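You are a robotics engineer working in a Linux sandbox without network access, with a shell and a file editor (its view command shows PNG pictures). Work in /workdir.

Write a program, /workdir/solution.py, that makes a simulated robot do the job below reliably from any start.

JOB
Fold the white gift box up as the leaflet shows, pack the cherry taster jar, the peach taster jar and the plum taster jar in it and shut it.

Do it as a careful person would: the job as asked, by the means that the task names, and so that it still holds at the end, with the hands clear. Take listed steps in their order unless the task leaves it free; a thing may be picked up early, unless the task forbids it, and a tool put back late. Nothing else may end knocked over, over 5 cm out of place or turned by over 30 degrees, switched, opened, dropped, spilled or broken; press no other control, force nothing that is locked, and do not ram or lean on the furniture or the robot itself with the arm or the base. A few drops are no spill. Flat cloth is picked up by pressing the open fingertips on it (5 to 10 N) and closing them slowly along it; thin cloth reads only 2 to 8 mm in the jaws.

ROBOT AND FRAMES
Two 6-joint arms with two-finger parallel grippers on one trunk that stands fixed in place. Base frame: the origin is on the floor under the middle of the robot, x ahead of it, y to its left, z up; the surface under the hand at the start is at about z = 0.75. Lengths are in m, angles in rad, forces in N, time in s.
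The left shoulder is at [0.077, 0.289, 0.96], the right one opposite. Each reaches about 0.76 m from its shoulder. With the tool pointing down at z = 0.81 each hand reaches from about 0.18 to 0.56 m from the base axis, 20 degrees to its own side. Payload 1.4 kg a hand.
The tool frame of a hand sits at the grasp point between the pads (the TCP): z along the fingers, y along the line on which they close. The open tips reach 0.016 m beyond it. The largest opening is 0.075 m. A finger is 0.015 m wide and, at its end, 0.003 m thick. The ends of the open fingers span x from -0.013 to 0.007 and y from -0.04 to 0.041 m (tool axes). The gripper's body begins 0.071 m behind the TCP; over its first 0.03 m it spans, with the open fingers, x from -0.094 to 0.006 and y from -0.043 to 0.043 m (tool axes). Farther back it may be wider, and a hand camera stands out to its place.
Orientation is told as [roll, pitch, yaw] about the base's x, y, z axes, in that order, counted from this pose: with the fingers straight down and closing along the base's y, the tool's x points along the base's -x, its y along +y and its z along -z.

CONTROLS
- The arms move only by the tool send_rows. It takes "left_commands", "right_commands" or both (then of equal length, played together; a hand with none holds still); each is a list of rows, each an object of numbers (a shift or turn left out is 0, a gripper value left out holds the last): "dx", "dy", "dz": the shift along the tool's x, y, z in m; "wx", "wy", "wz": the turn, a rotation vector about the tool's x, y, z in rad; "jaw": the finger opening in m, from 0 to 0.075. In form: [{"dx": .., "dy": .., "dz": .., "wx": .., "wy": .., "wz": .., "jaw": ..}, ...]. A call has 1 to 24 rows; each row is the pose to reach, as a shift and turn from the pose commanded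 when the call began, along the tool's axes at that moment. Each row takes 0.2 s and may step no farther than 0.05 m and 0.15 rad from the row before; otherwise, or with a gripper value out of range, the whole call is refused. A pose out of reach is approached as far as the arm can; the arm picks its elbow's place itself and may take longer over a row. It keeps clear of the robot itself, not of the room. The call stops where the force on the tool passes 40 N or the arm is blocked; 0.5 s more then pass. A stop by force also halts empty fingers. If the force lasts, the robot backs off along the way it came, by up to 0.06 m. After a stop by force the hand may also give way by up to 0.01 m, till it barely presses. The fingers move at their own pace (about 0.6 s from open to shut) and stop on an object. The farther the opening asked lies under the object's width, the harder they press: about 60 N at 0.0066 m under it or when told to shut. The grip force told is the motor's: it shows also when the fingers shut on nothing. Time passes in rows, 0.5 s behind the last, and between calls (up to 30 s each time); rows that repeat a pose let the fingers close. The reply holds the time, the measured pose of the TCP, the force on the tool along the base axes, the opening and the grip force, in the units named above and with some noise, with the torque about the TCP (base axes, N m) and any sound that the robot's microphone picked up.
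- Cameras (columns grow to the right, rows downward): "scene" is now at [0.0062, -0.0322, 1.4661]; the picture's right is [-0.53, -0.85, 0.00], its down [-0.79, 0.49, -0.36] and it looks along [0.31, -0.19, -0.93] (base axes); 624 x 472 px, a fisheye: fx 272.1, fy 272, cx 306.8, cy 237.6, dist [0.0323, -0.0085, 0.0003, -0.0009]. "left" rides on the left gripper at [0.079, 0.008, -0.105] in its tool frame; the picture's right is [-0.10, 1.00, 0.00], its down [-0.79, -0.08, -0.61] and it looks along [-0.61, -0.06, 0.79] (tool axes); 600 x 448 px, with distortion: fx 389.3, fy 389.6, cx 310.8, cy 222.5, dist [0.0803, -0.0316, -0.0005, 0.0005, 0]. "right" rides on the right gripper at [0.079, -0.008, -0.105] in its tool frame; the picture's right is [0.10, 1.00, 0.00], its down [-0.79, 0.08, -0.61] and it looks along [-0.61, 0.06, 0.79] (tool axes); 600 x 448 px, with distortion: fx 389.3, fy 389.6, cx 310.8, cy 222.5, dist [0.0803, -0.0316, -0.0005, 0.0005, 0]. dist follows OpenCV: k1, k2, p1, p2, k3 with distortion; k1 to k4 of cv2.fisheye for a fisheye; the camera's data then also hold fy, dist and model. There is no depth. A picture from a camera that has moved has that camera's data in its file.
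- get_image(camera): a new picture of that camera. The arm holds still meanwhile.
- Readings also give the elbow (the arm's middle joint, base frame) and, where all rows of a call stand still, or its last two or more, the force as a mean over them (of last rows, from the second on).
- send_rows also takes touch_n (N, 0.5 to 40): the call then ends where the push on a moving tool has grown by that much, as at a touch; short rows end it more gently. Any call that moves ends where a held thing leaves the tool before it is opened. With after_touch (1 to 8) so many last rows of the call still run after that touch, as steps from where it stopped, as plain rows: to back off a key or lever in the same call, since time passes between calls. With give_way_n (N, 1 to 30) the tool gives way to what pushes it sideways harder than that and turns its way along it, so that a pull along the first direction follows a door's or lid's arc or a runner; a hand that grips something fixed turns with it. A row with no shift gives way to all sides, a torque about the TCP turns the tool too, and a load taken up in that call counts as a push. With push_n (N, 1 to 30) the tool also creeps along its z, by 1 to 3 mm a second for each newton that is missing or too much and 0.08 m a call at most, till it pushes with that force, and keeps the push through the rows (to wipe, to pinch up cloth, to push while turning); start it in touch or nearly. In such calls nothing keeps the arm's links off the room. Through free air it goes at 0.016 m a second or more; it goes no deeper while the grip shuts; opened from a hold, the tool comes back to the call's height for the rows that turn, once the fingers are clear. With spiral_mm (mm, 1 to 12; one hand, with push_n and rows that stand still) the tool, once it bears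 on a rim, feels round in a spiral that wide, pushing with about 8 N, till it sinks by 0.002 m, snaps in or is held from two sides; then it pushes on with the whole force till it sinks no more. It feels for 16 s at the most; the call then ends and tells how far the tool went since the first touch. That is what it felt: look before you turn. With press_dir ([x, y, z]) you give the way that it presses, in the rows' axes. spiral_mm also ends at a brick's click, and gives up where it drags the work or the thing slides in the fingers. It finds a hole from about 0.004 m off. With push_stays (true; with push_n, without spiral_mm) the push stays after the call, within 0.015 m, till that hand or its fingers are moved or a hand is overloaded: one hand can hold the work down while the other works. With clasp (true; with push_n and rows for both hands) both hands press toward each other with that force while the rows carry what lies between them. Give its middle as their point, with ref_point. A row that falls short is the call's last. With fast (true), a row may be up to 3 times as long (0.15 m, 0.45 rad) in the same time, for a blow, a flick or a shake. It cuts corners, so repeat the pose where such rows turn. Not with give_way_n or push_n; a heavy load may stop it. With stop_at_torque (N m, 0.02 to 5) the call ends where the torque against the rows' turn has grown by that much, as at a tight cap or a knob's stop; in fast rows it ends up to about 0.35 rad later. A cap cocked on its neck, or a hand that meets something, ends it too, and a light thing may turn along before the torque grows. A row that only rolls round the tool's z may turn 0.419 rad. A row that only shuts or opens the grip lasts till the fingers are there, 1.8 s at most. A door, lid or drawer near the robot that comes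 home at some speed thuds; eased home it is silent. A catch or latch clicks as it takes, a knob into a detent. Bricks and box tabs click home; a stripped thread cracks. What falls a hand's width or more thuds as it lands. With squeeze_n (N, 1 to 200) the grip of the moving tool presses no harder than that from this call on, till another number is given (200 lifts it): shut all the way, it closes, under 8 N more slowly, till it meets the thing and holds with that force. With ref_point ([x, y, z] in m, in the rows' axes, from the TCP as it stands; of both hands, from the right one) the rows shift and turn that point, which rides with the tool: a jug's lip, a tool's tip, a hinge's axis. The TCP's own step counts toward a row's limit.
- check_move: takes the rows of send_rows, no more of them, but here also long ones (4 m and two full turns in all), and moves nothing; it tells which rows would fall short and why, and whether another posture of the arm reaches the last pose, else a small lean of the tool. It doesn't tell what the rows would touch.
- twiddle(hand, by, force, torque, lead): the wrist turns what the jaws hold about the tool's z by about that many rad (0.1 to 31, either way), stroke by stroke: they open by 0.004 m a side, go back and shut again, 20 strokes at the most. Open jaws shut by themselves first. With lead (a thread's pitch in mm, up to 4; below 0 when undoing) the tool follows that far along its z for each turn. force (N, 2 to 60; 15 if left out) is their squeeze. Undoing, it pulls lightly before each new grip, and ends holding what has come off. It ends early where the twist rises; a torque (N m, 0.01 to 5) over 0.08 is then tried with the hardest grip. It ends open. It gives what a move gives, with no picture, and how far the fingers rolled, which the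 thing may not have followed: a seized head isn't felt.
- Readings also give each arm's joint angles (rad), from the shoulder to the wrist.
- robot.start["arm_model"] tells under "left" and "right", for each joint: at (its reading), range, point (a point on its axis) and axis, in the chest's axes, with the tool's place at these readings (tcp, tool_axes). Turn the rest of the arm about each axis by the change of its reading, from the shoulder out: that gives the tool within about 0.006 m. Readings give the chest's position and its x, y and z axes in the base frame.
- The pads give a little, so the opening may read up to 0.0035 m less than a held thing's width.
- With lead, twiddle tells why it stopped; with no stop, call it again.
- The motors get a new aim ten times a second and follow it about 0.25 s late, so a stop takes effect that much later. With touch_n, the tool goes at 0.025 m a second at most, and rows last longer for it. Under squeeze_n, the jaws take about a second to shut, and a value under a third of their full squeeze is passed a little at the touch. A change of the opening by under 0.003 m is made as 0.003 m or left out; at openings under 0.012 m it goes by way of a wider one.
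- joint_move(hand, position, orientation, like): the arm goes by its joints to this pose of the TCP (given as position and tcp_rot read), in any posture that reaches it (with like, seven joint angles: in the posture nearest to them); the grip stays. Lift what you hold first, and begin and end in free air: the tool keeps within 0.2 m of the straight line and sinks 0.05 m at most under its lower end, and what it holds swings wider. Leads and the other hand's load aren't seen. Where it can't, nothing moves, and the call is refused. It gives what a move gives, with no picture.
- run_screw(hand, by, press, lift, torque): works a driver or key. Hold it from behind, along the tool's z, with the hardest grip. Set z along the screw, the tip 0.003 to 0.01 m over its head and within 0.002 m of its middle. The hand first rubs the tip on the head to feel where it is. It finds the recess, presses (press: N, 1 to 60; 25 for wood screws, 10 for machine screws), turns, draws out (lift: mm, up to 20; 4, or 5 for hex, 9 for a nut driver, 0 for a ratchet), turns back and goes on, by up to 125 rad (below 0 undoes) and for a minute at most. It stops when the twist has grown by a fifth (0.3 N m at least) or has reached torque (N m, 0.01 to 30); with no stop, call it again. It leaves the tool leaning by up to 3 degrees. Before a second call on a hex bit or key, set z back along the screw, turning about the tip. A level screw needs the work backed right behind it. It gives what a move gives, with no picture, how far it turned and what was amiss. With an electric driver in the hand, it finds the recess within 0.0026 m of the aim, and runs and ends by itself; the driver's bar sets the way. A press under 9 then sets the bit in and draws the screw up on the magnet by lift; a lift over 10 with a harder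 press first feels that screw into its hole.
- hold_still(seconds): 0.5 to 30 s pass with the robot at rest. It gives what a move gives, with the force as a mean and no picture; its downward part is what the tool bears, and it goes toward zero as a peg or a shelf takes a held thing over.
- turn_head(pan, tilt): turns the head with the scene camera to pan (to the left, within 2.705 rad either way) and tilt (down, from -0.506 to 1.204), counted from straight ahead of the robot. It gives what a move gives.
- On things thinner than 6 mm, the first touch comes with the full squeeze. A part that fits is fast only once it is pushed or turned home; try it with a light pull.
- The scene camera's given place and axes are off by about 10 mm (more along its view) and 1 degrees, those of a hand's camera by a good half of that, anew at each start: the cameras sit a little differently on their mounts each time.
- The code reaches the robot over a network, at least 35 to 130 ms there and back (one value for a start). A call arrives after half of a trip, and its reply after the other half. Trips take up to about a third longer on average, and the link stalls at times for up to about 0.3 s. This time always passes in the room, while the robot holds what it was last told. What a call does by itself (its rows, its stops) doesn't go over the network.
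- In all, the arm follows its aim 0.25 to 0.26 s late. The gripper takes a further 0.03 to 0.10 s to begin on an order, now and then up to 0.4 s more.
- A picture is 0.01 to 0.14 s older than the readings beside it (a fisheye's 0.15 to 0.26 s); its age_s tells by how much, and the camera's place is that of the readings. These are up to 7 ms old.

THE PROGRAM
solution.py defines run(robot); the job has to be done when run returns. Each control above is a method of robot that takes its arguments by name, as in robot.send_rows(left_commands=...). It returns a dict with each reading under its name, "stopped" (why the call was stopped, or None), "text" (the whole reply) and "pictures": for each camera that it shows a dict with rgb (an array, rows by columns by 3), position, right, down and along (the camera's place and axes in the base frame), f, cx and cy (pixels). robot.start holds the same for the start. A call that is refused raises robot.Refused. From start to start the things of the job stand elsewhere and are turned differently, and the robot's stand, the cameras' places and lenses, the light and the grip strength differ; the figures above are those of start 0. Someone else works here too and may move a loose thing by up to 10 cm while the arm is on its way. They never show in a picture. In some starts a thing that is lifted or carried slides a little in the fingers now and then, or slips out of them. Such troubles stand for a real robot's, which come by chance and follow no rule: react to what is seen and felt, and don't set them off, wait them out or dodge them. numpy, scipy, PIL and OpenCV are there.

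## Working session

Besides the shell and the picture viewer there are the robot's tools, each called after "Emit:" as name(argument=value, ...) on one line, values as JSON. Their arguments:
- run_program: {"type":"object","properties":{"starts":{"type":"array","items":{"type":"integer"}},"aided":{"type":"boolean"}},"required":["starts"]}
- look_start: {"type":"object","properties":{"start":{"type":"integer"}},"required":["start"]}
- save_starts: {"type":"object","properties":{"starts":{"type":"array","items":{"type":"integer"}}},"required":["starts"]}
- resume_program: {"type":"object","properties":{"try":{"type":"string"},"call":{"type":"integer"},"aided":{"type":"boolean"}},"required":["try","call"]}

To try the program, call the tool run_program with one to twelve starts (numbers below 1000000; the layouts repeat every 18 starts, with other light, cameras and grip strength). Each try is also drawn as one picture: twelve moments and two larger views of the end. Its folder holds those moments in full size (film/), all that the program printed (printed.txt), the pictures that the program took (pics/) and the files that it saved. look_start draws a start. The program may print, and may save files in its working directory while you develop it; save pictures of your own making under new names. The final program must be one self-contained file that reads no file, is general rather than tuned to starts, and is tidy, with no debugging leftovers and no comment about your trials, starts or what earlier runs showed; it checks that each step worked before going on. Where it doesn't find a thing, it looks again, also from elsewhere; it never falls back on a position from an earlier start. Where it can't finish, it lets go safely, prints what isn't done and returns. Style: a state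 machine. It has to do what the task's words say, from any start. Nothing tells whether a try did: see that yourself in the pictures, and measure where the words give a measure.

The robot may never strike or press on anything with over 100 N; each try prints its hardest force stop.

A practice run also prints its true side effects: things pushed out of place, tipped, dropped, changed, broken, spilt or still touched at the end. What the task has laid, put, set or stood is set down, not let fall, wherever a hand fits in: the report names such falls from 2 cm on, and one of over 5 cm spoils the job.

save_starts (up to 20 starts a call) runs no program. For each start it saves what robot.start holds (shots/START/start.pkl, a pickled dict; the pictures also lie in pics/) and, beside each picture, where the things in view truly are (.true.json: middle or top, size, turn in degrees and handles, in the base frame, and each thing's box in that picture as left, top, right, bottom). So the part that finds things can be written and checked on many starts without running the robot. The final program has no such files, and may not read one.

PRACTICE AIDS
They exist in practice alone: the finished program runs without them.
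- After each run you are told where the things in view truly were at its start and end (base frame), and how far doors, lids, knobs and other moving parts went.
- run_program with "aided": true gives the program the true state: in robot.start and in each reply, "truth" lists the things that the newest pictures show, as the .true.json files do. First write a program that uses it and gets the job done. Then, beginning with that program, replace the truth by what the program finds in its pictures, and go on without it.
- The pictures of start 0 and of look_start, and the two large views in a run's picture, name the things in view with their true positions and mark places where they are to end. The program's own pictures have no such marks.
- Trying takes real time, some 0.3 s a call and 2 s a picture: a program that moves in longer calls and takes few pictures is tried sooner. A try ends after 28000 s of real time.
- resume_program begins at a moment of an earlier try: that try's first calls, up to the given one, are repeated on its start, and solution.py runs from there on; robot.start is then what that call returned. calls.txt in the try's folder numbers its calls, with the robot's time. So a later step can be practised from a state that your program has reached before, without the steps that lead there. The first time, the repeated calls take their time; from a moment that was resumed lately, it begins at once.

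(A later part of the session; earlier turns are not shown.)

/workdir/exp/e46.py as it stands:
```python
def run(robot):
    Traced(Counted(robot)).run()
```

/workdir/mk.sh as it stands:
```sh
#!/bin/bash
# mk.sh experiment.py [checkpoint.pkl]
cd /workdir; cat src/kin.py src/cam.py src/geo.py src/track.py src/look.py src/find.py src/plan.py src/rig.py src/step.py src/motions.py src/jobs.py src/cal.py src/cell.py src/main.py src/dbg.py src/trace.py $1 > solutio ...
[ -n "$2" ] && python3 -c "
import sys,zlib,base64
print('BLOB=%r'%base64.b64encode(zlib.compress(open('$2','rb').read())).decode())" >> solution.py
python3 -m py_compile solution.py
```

```bash
cd /workdir && cat src/motions.py
```

```text
# ---------------------------------------------------------------- motions of one hand at the box

LEAN, ROLL = (-1.0, 1.0), (-4.0, 4.0)
TURN = [LEAN, LEAN, ROLL]
HOVER = 7 * MM
READY, HOLD, WORK, LEAVE = 0, 10, 20, 30
WINGS = ("wing", 1), ("wing", -1)


def raised(T, height):
    return shifted(T, height * EZ)


class Motion:
    """A family of ways for a hand: the bounds of its numbers and, for given numbers, its keys, flaws and rooms."""
    laden = False

    def flaws(self, *numbers):
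        return []

    def rooms(self, *numbers):
        return []

    def strain(self, *all_keys):
        return []


def inside(names, x, y):
    """How far, in millimetres, a place on the flat blank lies within one of some panels."""
    return -np.min([PANELS[INDEX[name]].beyond(np.array([x, y]) * MM) for name in names], 0) / MM


class Press(Motion):
    """The shut fingertips push a panel down: a lying one on the table, or one whose outer face is up on what bears it."""

    def __init__(self, box, panel, xs, ys, force, lying=True):
        self.now, self.box, self.panel, self.force = box.local(), box.flat(panel if lying else "floor"), panel, force
        self.height, self.narrow = (7 if lying else -4), panel[0] == "top"
        self.bounds = [xs, ys] + TURN

    def keys(self, x, y, *turned):
        R = tool_turn(*turned)
        T = placed(R, self.box.spot(self.panel, x, y, self.height))
        touch = raised(placed(R, self.now.spot(self.panel, x, y, self.height)), MM)
        above = backed(touch, 35 * MM)
        return [Key(HOLD, above, 0, self.now), Key(HOLD, touch, 0, self.now, rest=2 * self.narrow),
                Key(HOLD + 1, T, 0, self.box, self.force, speed=0.06, rest=2), Key(LEAVE, T, 0, None), Key(LEAVE, above, 0, None)]

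    def flaws(self, x, y, lean_x, lean_y, roll):
        return [1.5 * lean_x, 1.5 * lean_y] + [5 * lean_x, 3 * lean_y, 4 * np.sin(roll)] * self.narrow

    def strain(self, held, work=()):
        """How the other hand's push tends to spin the box about this hold."""
        return [np.cross(apply(key.T, TIP) - apply(held[2].T, TIP), key.force)[..., 2] / (12 * MM * norm(self.force)) for key in work]


class Drag(Motion):
    """One of two hands that press lightly on the lying card and slide it over the table."""

    def __init__(self, box, stops):
        self.now, self.box, self.stops = box.local(), box.flat(), stops
        self.lying = [p.name for p, corners in zip(PANELS, self.box.corners()) if corners[:, 2].max() < CARD]
        self.bounds = [(-0.21, 0.21), (-0.1, 0.25)] + TURN * 2

    def keys(self, x, y, *turned):
        start, end = np.array(turned[:3]), np.array(turned[3:])
        tips = [rotate(stop, vec(x, y, HOVER)) + stop[:3, 3] for stop in self.stops]
        poses = [placed(tool_turn(*start + t * (end - start)), tip) for t, tip in zip(np.linspace(0, 1, len(tips)), tips)]
        boxes = [self.box.at(stop) for stop in self.stops]
        keys = [Key(READY, backed(poses[0], 50 * MM), 0, self.now), Key(HOLD, poses[0], 0, boxes[0], -8 * EZ, speed=0.06, rest=1)]
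        for T, box, way in zip(poses[1:], boxes[1:], np.diff(tips, axis=0)):
            keys.append(Key(WORK, T, 0, box, 2 * way / (norm(way)[..., None] + 5 * MM) - 8 * EZ, speed=0.07))
        return keys + [Key(WORK, T, 0, box, -5 * EZ, rest=1), Key(LEAVE, T, 0, box), Key(LEAVE, backed(T, 50 * MM), 0, box)]

    def flaws(self, x, y, *turned):
        return [turned[i] for i in (0, 1, 3, 4)] + [0.5 * (turned[2] - turned[5])]

    def rooms(self, x, y, *turned):
        return [inside(self.lying, x / MM, y / MM) / 9]

    def strain(self, one, other):
        return [np.minimum(norm(apply(one[1].T, TIP) - apply(other[1].T, TIP)) - 0.21, 0) / 0.03]


class Pry(Motion):
    """A finger's pad pushes against the front wall's cut edge and lifts it by friction, turning the floor about the back crease."""
    JAW, LEAN = 40 * MM, 9 * DEG

    def __init__(self, box, push):
        self.states, self.push = [box.folded({"back": a}).flat("back") for a in (0, 10, 21, 32, 44)], push
        self.bounds = [(-78, 78), (0.02, 0.25), (-1, 1)]

    def keys(self, x, heel, flip):
        R, pad = tool_turn(heel * np.sign(flip), self.LEAN, np.pi * (flip < 0)), vec(0, -np.sign(flip) * self.JAW / 2, TIP[2])
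        at = lambda box, beyond: placed(R, box.spot("front", x, -112.4 - beyond, 0) + HOVER * EZ, pad)
        flat, last, touched = self.states[0], self.states[-1], ("front",)
        outside, edge = at(flat, 12), at(flat, 0)
        keys = [Key(WORK, raised(outside, 30 * MM), self.JAW, flat), Key(WORK, outside, self.JAW, flat, -4.5 * EZ, speed=0.06, rest=1),
                Key(WORK, edge, self.JAW, flat, [0, 5, -6], touched, speed=0.04),
                Key(WORK, edge, self.JAW, flat, [0, self.push, -5], touched, speed=0.04)]
        keys += [Key(WORK, at(box, 0), self.JAW, box, rotate(box.T, [0, self.push, -0.5]), touched, speed=0.04) for box in self.states[1:]]
        return keys + [Key(WORK, at(last, 12), self.JAW, last, speed=0.08)]

    def flaws(self, x, heel, flip):
        return [5 * (heel - 0.1)]

    def rooms(self, x, heel, flip):
        return [(abs(x) - 14) / 7]


class Sweep(Motion):
    """The shut fingertips push on a panel's outer face and turn it about its crease."""

    def __init__(self, box, crease, start, end, angle, press=1.0, touched=(), early=False):
        self.now, self.box, self.crease, self.press = box.local(), box.flat(), crease, press
        self.early, self.touched = early, (crease,) + touched
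        first = max(box[crease] + 5, 25)
        self.states = [self.box.folded({crease: a}) for a in np.linspace(first, angle, int((angle - first) / 36) + 2)]
        self.bounds = start + TURN + end + TURN

    def keys(self, *numbers):
        k = INDEX[self.crease]
        start, end = np.array(numbers[:5]), np.array(numbers[5:])
        keys = self.entry(*start)
        for box, t in zip(self.states, np.linspace(0, 1, len(self.states))):
            x, y, *turned = np.r_[start[:2] + t * t * (end - start)[:2], start[2:] + t * (end - start)[2:]]
            R, normal, out = tool_turn(*turned), box.frames[k, :3, 2], rotate(box.frames[k], PANELS[k].out)
            wedge = np.clip(-R[..., 2] @ normal, 0, 0.7)[..., None]
            push = PANELS[k].moment / ((vec(x, y, 0) * MM - PANELS[k].pivot) @ PANELS[k].out)[..., None]
            T = placed(R, box.spot(self.crease, x, y, -4))
            stage = HOLD + 1 if self.early and t == 0 else WORK
            keys.append(Key(stage, T, 0, box, push * (normal - wedge * out) * (1 if t else 0.6), self.touched, speed=0.08))
        return keys + [Key(WORK, T, 0, box, normal * push * self.press, self.touched, rest=5, dwell=12 * (self.press > 1)),
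                       Key(WORK, backed(T, 20 * MM), 0, box, touched=self.touched), Key(WORK, backed(T, 75 * MM), 0, box)]

    def entry(self, x, y, *turned):
        """The way behind the panel, along the fingers."""
        box, stage = (self.now, READY) if self.early else (self.box, WORK)
        R = tool_turn(*turned)
        inside = box.spot(self.crease, x, y, -18)
        inside[..., 2] = np.maximum(inside[..., 2], HOVER)
        T = placed(R, inside)
        return [Key(stage, backed(T, 50 * MM), 0, box), Key(stage, backed(T, 20 * MM), 0, box, speed=0.08), Key(stage, T, 0, box, speed=0.08)]

    def flaws(self, *numbers):
        return [0.5 * (a - b) for a, b in zip(numbers[2:5], numbers[7:])]

    def rooms(self, *numbers):
        start, end = np.array(numbers[:2]), np.array(numbers[5:7])
        notch = [(x * np.sign(start[0]) - 14) / 8 for x in (start[0], end[0])] * (self.crease == "front")
        return notch + [inside(self.touched, *start + t * (end - start)) / 4 + 1 * (t > 0) for t in np.linspace(0, 1, 5)]


class Stroke(Motion):
    """The shut fingertips lead an ear round, low down and near its end, where its wall yields least."""
    LEVER = 40

    def __init__(self, box, ear, angle):
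        self.box, self.ear = box.flat(), ear
        self.states = [self.box.folded({ear: a}) for a in np.linspace(box[ear] + 5, angle, int((angle - box[ear]) / 28) + 2)]
        self.bounds = [(11, 24)] + TURN * 2

    def keys(self, height, *turned):
        k, start, end = INDEX[self.ear], np.array(turned[:3]), np.array(turned[3:])
        x, y = self.ear[1] * (89.6 + self.LEVER), np.sign(PANELS[k].outline[0, 1]) * (51.5 + height)
        at = lambda box, t, gap: placed(tool_turn(*start + t * (end - start)), box.spot(self.ear, x, y, -gap))
        T, touch = at(self.box, 0, 17), dict(touched=(self.ear,), depth=12 * MM, speed=0.07)
        keys = [Key(WORK, backed(T, 60 * MM), 0, self.box), Key(WORK, backed(T, 25 * MM), 0, self.box, **touch), Key(WORK, T, 0, self.box, **touch)]
        for box, t in zip(self.states, np.linspace(0, 1, len(self.states))):
            T, push = at(box, t, 6), box.frames[k, :3, 2] * PANELS[k].moment / (self.LEVER * MM)
            keys.append(Key(WORK, T, 0, box, push * min(0.4 + 3 * t, 1), **touch))
        away = at(box, 1, 10)
        return keys + [Key(WORK, T, 0, box, push, rest=2, **touch), Key(WORK, away, 0, box, **touch), Key(WORK, raised(away, 30 * MM), 0, box, **touch),
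                       Key(WORK, raised(away, 65 * MM), 0, box)]

    def flaws(self, height, *turned):
        return [(height - 14) / 8] + [0.4 * (a - b) for a, b in zip(turned[:3], turned[3:])]


class Pinch(Motion):
    """The fingers take a panel by its faces and lead it through some states of the box.

    Each stop is a state, a force, the point where that acts (None: at the fingers) and how long to stay.
    """
    OPEN, REACH = 26 * MM, 85 * MM

    def __init__(self, box, panels, xs, ys, ways, stops, holds=False):
        self.now, self.panels, self.stops, self.holds = box.local(), panels, stops, holds
        self.bounds = [xs, ys, ways, (-1, 1)]

    def keys(self, x, y, way, flip):
        along, across = vec(np.cos(way), np.sin(way), 0), vec(0, 0, np.sign(flip))
        grip = pose(np.stack([np.cross(across, along), across, along], -1), vec(x, y, 1.5) * MM)
        at = lambda box: box.frames[INDEX[self.panels[0]]] @ grip
        held = dict(touched=self.panels, depth=self.REACH)
        T, stage = at(self.now), HOLD if self.holds else WORK
        keys = [Key(stage, backed(T, 65 * MM), self.OPEN, self.now), Key(stage, T, self.OPEN, self.now, speed=0.08, rest=1),
                Key(stage, T, 0, self.now, **held, rest=5, squeeze_n=40)]
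        for box, force, point, dwell in self.stops:
            T = at(box)
            torque = np.zeros(3) if point is None else np.cross(point - apply(T, TIP), force)
            keys.append(Key(stage, T, 0, box, force, **held, torque=torque, speed=0.12, dwell=dwell))
        keys += [Key(LEAVE, T, 0, None, **held, speed=0.12)] * self.holds
        return keys + [Key(LEAVE, T, self.OPEN, None, rest=2), Key(LEAVE, backed(T, 65 * MM), self.OPEN, None)]

    def flaws(self, x, y, way, flip):
        return [0.5 * (way - np.mean(self.bounds[2]))]

    def rooms(self, x, y, way, flip):
        return [inside(self.panels, x + d * np.cos(way), y + d * np.sin(way)) / 5 for d in (-8, 12)] + [(abs(x) - 14) / 7] * ("front" in self.panels)


class Roll(Motion):
    """One finger raises a side flap and rolls it over; the other comes down outside it, and the two work its tab into the slot."""
    # Outer wall, wall top and inner wall; the opening; the push along the flap's normal and downward.
    WAY = [((60, 10, 10), 14 * MM, 2.0, 0), ((88, 13, 13), 45 * MM, 2.2, 0), ((90, 30, 22), WIDE, 4.0, 0), ((90, 48, 32), WIDE, 3.5, 1),
           ((90, 60, 45), WIDE, 0, 4.5), ((90, 68, 52), 46 * MM, 0, 4.5), ((90, 80, 65), 30 * MM, 0, 4)]

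    def __init__(self, box, side):
        self.box, self.side = box.flat(), side
        self.flap = [(name, side) for name in ("outer", "top", "inner")]
        self.ears = {(name, side): 90 for name in ("front ear", "back ear")}
        self.touch = dict(touched=self.flap + list(self.ears), speed=0.06, persist=3)
        self.deep = dict(self.touch, depth=85 * MM)
        self.curl = sum(box[name] for name in self.flap)
        self.states = [self.state(step[0]) for step in self.WAY]
        self.pushed, self.jammed, self.shut = map(self.state, [(78, 50, 60), (90, 95, 63), (90, 80, 100)])
        self.bounds = [(-25, 25), (-0.2, 0.7), (-0.9, 0.9), (-0.8, 0.8), (-1, 1)]

    def state(self, angles):
        return self.box.folded({**dict(zip(self.flap, angles)), **self.ears})

    def keys(self, y, lean, first, last, flip):
        s = self.side
        turned = lambda lean, t: turn(vec(0, s * lean, 0)) @ tool_turn(0, first + t * (last - first), np.sign(flip) * np.pi / 2)
        pad = lambda jaw: vec(0, s * np.sign(flip) * jaw / 2, TIP[2])

        def on_flap(box, jaw, t, gap):
            angle = max(sum(box[name] for name in self.flap), 105) * DEG
            along, normal = vec(s * np.cos(angle), 0, np.sin(angle)), vec(-s * np.sin(angle), 0, np.cos(angle))
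            tip = box.spot(self.flap[2], s * 221, y, 0) - 19 * MM * along - gap * MM * normal
            return placed(turned(lean * (1 - t), t), tip, pad(jaw)), normal

        def behind_wall(box, lean, gap):
            return placed(turned(lean, 1), box.spot(self.flap[0], s * 148, y, -gap), -pad(62 * MM) + 2 * TIP)

        T, keys, begin = placed(turned(0, 1), vec(s * 90, y, 13) * MM), [], len(self.WAY)
        if self.curl < 85:
            jaw, begin = self.WAY[0][1], 0
            start = on_flap(self.box, jaw, 0, 22)[0]
            keys = [Key(WORK, raised(start, 45 * MM), jaw, self.box), Key(WORK, start, jaw, self.box),
                    Key(WORK, on_flap(self.box, jaw, 0, 5)[0], jaw, self.box, **self.touch)]
        elif self.curl < 245:
            start, begin = behind_wall(self.box, 0.65, 9), 5
            keys = [Key(WORK, backed(start, 50 * MM), 62 * MM, self.box), Key(WORK, start, 62 * MM, self.box, **self.touch),
                    Key(WORK, behind_wall(self.pushed, 0.35, 0), 62 * MM, self.pushed, -2 * s * EX, **self.touch)]
        for i, (box, (_, jaw, push, down)) in list(enumerate(zip(self.states, self.WAY)))[begin:]:
            pushed, normal = on_flap(box, jaw, min(i / 4, 1), 3 * (i < 4))
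            keys.append(Key(WORK, pushed, jaw, box, push * normal - down * EZ, **(self.touch if i < 4 else self.deep)))
        clear = Key(WORK, backed(T, 85 * MM), 24 * MM, self.shut)
        if keys:
            keys.append(Key(WORK, shifted(T, -s * 9 * MM * EX), 30 * MM, self.jammed, -6 * EZ, **self.deep, rest=3))
        return (keys or [clear, Key(WORK, T, 24 * MM, self.shut, **self.deep)]) + self.clinch(T) + [clear]

    def clinch(self, T):
        """Squeeze the tab over its slot, hold it there lightly so that it can sink, and rub the inner wall down."""
        key = lambda T, jaw, down, rest, **more: Key(WORK, T, jaw * MM, self.shut, -down * EZ, **self.deep, rest=rest, **more)
        tilted, couple = placed(turn(-self.side * 3 * DEG * EY) @ T[..., :3, :3], apply(T, TIP)), -self.side * 0.3 * EY
        high = raised(T, 8 * MM)
        rub = [key(high, 20, 0, 1), key(high, 9, 0, 5), key(T, 9, 8, 2)]
        return [key(T, 0, 1, 9, squeeze_n=30), key(raised(tilted, 6 * MM), 13, 0, 4, torque=couple),
                key(tilted, 13, 3.5, 3, torque=couple)] + 3 * rub + [key(T, 24, 0, 1)]

    def flaws(self, y, lean, first, last, flip):
        return [y / 15, lean, first - last, last]


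class Ferry(Motion):
    """The fingers take a standing jar from its sides and stand it on the box's floor; either half may be left out."""
    HOLD_AT = 27 * MM

    def __init__(self, box, source, target, lean=(0, 0.6)):
        self.box, self.source, self.target = box.flat().folded({"lid": min(box["lid"], -5)}), source, target
        self.laden = source is None
        self.bounds = [lean, ROLL, (-0.15, 0.15), (0, 0.14), (-1, 1)]

    def keys(self, lean, first, last, tip, flip):
        def grasp(foot, roll, tip=0):
            R = turn(vec(tip, 0, 0)) @ turn(vec(0, 0, roll))
            return placed(R @ tool_turn(lean, 0, 0), foot + rotate(R, self.HOLD_AT * EZ), 3 * MM * EZ)

        keys, held = [], 2 * JAR_RADIUS
        if self.source is not None:
            T = grasp(self.source, first)
            keys += [Key(WORK, raised(T, 50 * MM), WIDE, self.box), Key(WORK, T, WIDE, self.box, speed=0.08, rest=2),
                     Key(WORK, T, 0, self.box, gap=held, rest=6, squeeze_n=35), Key(WORK, raised(T, 50 * MM), 0, self.box, gap=held, speed=0.08)]
            for key in keys:
                key.fixed = True
        if self.target is not None:
            T = grasp(self.target, last + np.pi * (flip < 0), tip)
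            keys += [Key(WORK, raised(T, 80 * MM), 0, self.box, gap=held), Key(WORK, raised(T, 18 * MM), 0, self.box, gap=held, speed=0.08),
                     Key(WORK, raised(T, MM), 0, self.box, gap=held, speed=0.03),
                     Key(WORK, T, 0, self.box, -2.5 * EZ, gap=held, speed=0.03, rest=2), Key(WORK, T, held + 10 * MM, self.box, speed=0.03, rest=3),
                     Key(WORK, raised(T, 70 * MM), held + 10 * MM, self.box, speed=0.08)]
        return keys

    def flaws(self, lean, first, last, tip, flip):
        return [2 * lean, 8 * last, 10 * tip]


class Crimp(Motion):
    """One finger pushes a half-folded flap of the lid over, the other passes behind the lid, and the two squeeze the crease."""
    # The lid's lean and the flap's angle; the finger's lever; the spare opening; the push.
    TUCK_WAY = [(13, 72, 39, 33, 4), (17, 98, 39, 18, 4.5), (17, 118, 37, 0, 5)]
    WING_WAY = [(7, 88, 27, 25, 3.5), (7, 108, 26, 10, 5), (7, 125, 26, 0, 5), (7, 143, 27, -1, 3)]

    def __init__(self, box, flap, most=None):
        self.box, self.flap = box.flat(), flap
        self.panel, self.side = PANELS[INDEX[flap]], flap != "tuck" and flap[1]
        self.way = (self.WING_WAY + [(7, most, 28, -1.5, 1.5)] if self.side else self.TUCK_WAY)[int(box[flap] > 75):]
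        self.push = vec(-0.85 * self.side, 0.15, -0.25) if self.side else -EZ
        place, lean = ((160, 178), sorted((-0.5 * self.side, -1.5 * self.side))) if self.side else ((-45, 45), (-0.7, 0.7))
        self.bounds = [place, lean, (-0.4, 0.4), (-0.3, 0.3), (-1, 1)]

    def keys(self, place, lean_x, lean_y, roll, flip):
        R = tool_turn(lean_x, lean_y, roll) @ turn(vec(0, 0, np.pi * (flip < 0)))

        def at(box, lever, jaw, gap):
            x, y, _ = np.moveaxis(self.panel.pivot / MM + lever * self.panel.out + np.multiply.outer(place, abs(self.panel.axis)), -1, 0)
            return placed(R, box.spot(self.flap, x, y, -gap), vec(0, -np.sign(flip) * jaw / 2, TIP[2]))

        touch = dict(touched=("lid", self.flap), depth=60 * MM, speed=0.06, squeeze_n=20, persist=3)
        T = at(self.box, self.way[0][2], WIDE, 7)
        keys = [Key(WORK, backed(T, 45 * MM), WIDE, self.box), Key(WORK, T, WIDE, self.box, **touch)]
        for step in self.way:
            lid, angle, lever, spare, push = step
            box, jaw = self.box.folded({"lid": lid, self.flap: angle}), (lever * np.sin(angle * DEG) + 3.5 + spare) * MM
            T = at(box, lever, jaw, 1)
            keys.append(Key(WORK, T, jaw, box, push * self.push, **touch, rest=3 * (angle > 90), dwell=8 * (step is self.way[-1])))
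        box = self.box.folded({self.flap: 0.6 * angle})
        T = at(box, lever, WIDE, 9)
        return keys + [Key(WORK, T, WIDE, box, **touch, rest=2), Key(WORK, backed(T, 55 * MM), WIDE, box)]

    def flaws(self, place, lean_x, lean_y, roll, flip):
        return [(place - np.mean(self.bounds[0])) / np.ptp(self.bounds[0]) * 2, 3 * (lean_x + self.side), 4 * lean_y, 6 * roll]


class Shut(Motion):
    """The fingers squeeze the tuck toward the lid, lead it in behind the front wall and let it go; one of them pushes the lid down."""
    # Lid and tuck; for the fingers on the tuck and on the lid, the distance from the ridge and from the card; the push forward and down.
    WAY = [(13, 88, (41, 1), (4, 22), 0, 3), (18, 108, (41, 1), (22, 9), 0.3, 4.3), (23, 120, (40, 0), (33, 0), 0.5, 4.5),
           (38, 121, (40, 0), (35, 0), 0.5, 4.5), (52, 121, (40, 0), (36, 0), 0.3, 4), (62, 120, (39, 0), (36, 0), 0, 4),
           (70, 104, (22, 4), (36, 1), 0, 4.5), (78, 96, (8, 20), (36, 1), 0, 6), (90, 90, (3, 24), (36, 1), 0, 11)]

    def __init__(self, box):
        self.box, self.tucked = box.flat(), box["lid"] > 58 and box["lid"] + box["tuck"] > 160
        self.bounds = [(-40, 40), (-0.9, 0.9), (-0.9, 0.9), (-1, 1)]

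    def keys(self, x, first_lean, last_lean, flip):
        def at(box, front, back, t):
            behind = box.spot("lid", x, 211.4 - back[0], -back[1])
            across = box.spot("tuck", x, 211.4 + front[0], -front[1]) - behind
            jaw, slope = np.minimum(norm(across), WIDE), np.arctan2(-across[..., 2], -across[..., 1])
            R = turn(vec(slope, 0, 0)) @ tool_turn(first_lean + t * (last_lean - first_lean), 0, 0) @ turn(vec(0, 0, np.pi * (flip < 0)))
            return placed(R, behind + across / 2), jaw

        def state(lid, tuck):
            wings = {("wing", s): max(self.box["wing", s], min(45 + lid, 88)) for s in (1, -1)}
            return self.box.folded({"lid": max(lid, self.box["lid"]), "tuck": tuck, **wings})

        touch = dict(touched=("lid", "tuck"), depth=45 * MM, speed=0.06, squeeze_n=25, persist=3)
        T, jaw = at(self.box, (0, 20), (36, 8), 1) if self.tucked else at(self.box, (40, 7), (-18, 30), 0)
        keys = [Key(WORK, backed(T, 45 * MM), jaw, self.box), Key(WORK, T, jaw, self.box, **touch)]
        for i, (lid, tuck, front, back, ahead, down) in list(enumerate(self.WAY))[7 * self.tucked:]:
            box = state(lid, tuck)
            T, jaw = at(box, front, back, min(i / 5, 1))
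            keys.append(Key(WORK, T, jaw, box, vec(0, -ahead, -down), **touch, rest=3 * (i in (1, 2, 5)), dwell=15 * (lid == 90)))
        return keys + [Key(WORK, raised(T, 4 * MM), jaw, box, **touch), Key(WORK, raised(T, 60 * MM), jaw, box)]

    def flaws(self, x, first_lean, last_lean, flip):
        return [x / 20, 2 * first_lean, 2 * last_lean, 2 * (first_lean - last_lean)]
```

```bash
cd /workdir && sleep 240; cat /tmp/id3.txt /tmp/id1.txt
```

```text
The box is folded, packed and shut.
== 3 189s moves 9 sim 871: >(0.41,0.14,2) B:l0/1.5 F:l2/0.9 >(0.39,0.04,32) B:r1/1.3 F:l0/1.3 >(0.49,0.12,61) B:r1/1.3 >(0.35,0.12,112) rfe:r12/1.2 >(0.31,0.07,78) rbe:r10/0.8 lfe:l12/1.0 >(0.43,0.14,92) lbe:l11/0.8 rO:l0/1.7 >(0.43,0.15,52) lO:l0/1.6 >(0.42,0.16,-73)~ rO:l7/0.7 >(0.39,0.00,-94) lO:r8/0.8 jar:r4/0.9 jar:r4/0.9 jar:r7/0.7 rW:l2/1.0 lW:r3/1.1 TK:l1/1.2 TK:l1/1.5 rW:l14/0.7 lW:r11/1.0 L:r2/1.5
The box is folded, packed and shut.
== 1 238s moves 12 sim 975: >(0.38,0.19,-45)~ >(0.40,0.18,12)~ B:l0/1.6 F:l3/0.8 >(0.39,0.07,30) B:r1/1.3 F:l0/1.3 >(0.49,0.06,63) B:r0/1.5 >(0.47,0.06,74)~ >(0.45,0.09,43)~ >(0.39,0.04,112) rfe:r14/0.8 rbe:r25/0.6 >(0.43,0.10,71) lfe:l11/1.1 lbe:l18/0.8 >(0.42,0.11,88) rO:l0/1.6 >(0.42,0.11,48) lO:l0/1.6 >(0.41,0.13,-77) rO:l7/0.7 >(0.39,-0.00,-94) lO:r7/0.8 jar:r4/0.8 jar:r5/0.9 jar:l6/0.8 rW:l2/1.1 lW:r2/1.0 TK:l1/1.2 TK:r1/1.5 rW:l14/0.7 lW:r12/1.0 L:r2/1.5
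```

```bash
cd /workdir && rm -rf /tmp/snap && mkdir -p /tmp/snap && (REAL=1 V=1 OMP_NUM_THREADS=1 nohup nice python3 tools/ideal.py 0 4 5 6 7 8 9 10 > /tmp/idA.txt 2>&1 &) ; ./mk.sh exp/e46.py
```

```text
(no output)
```

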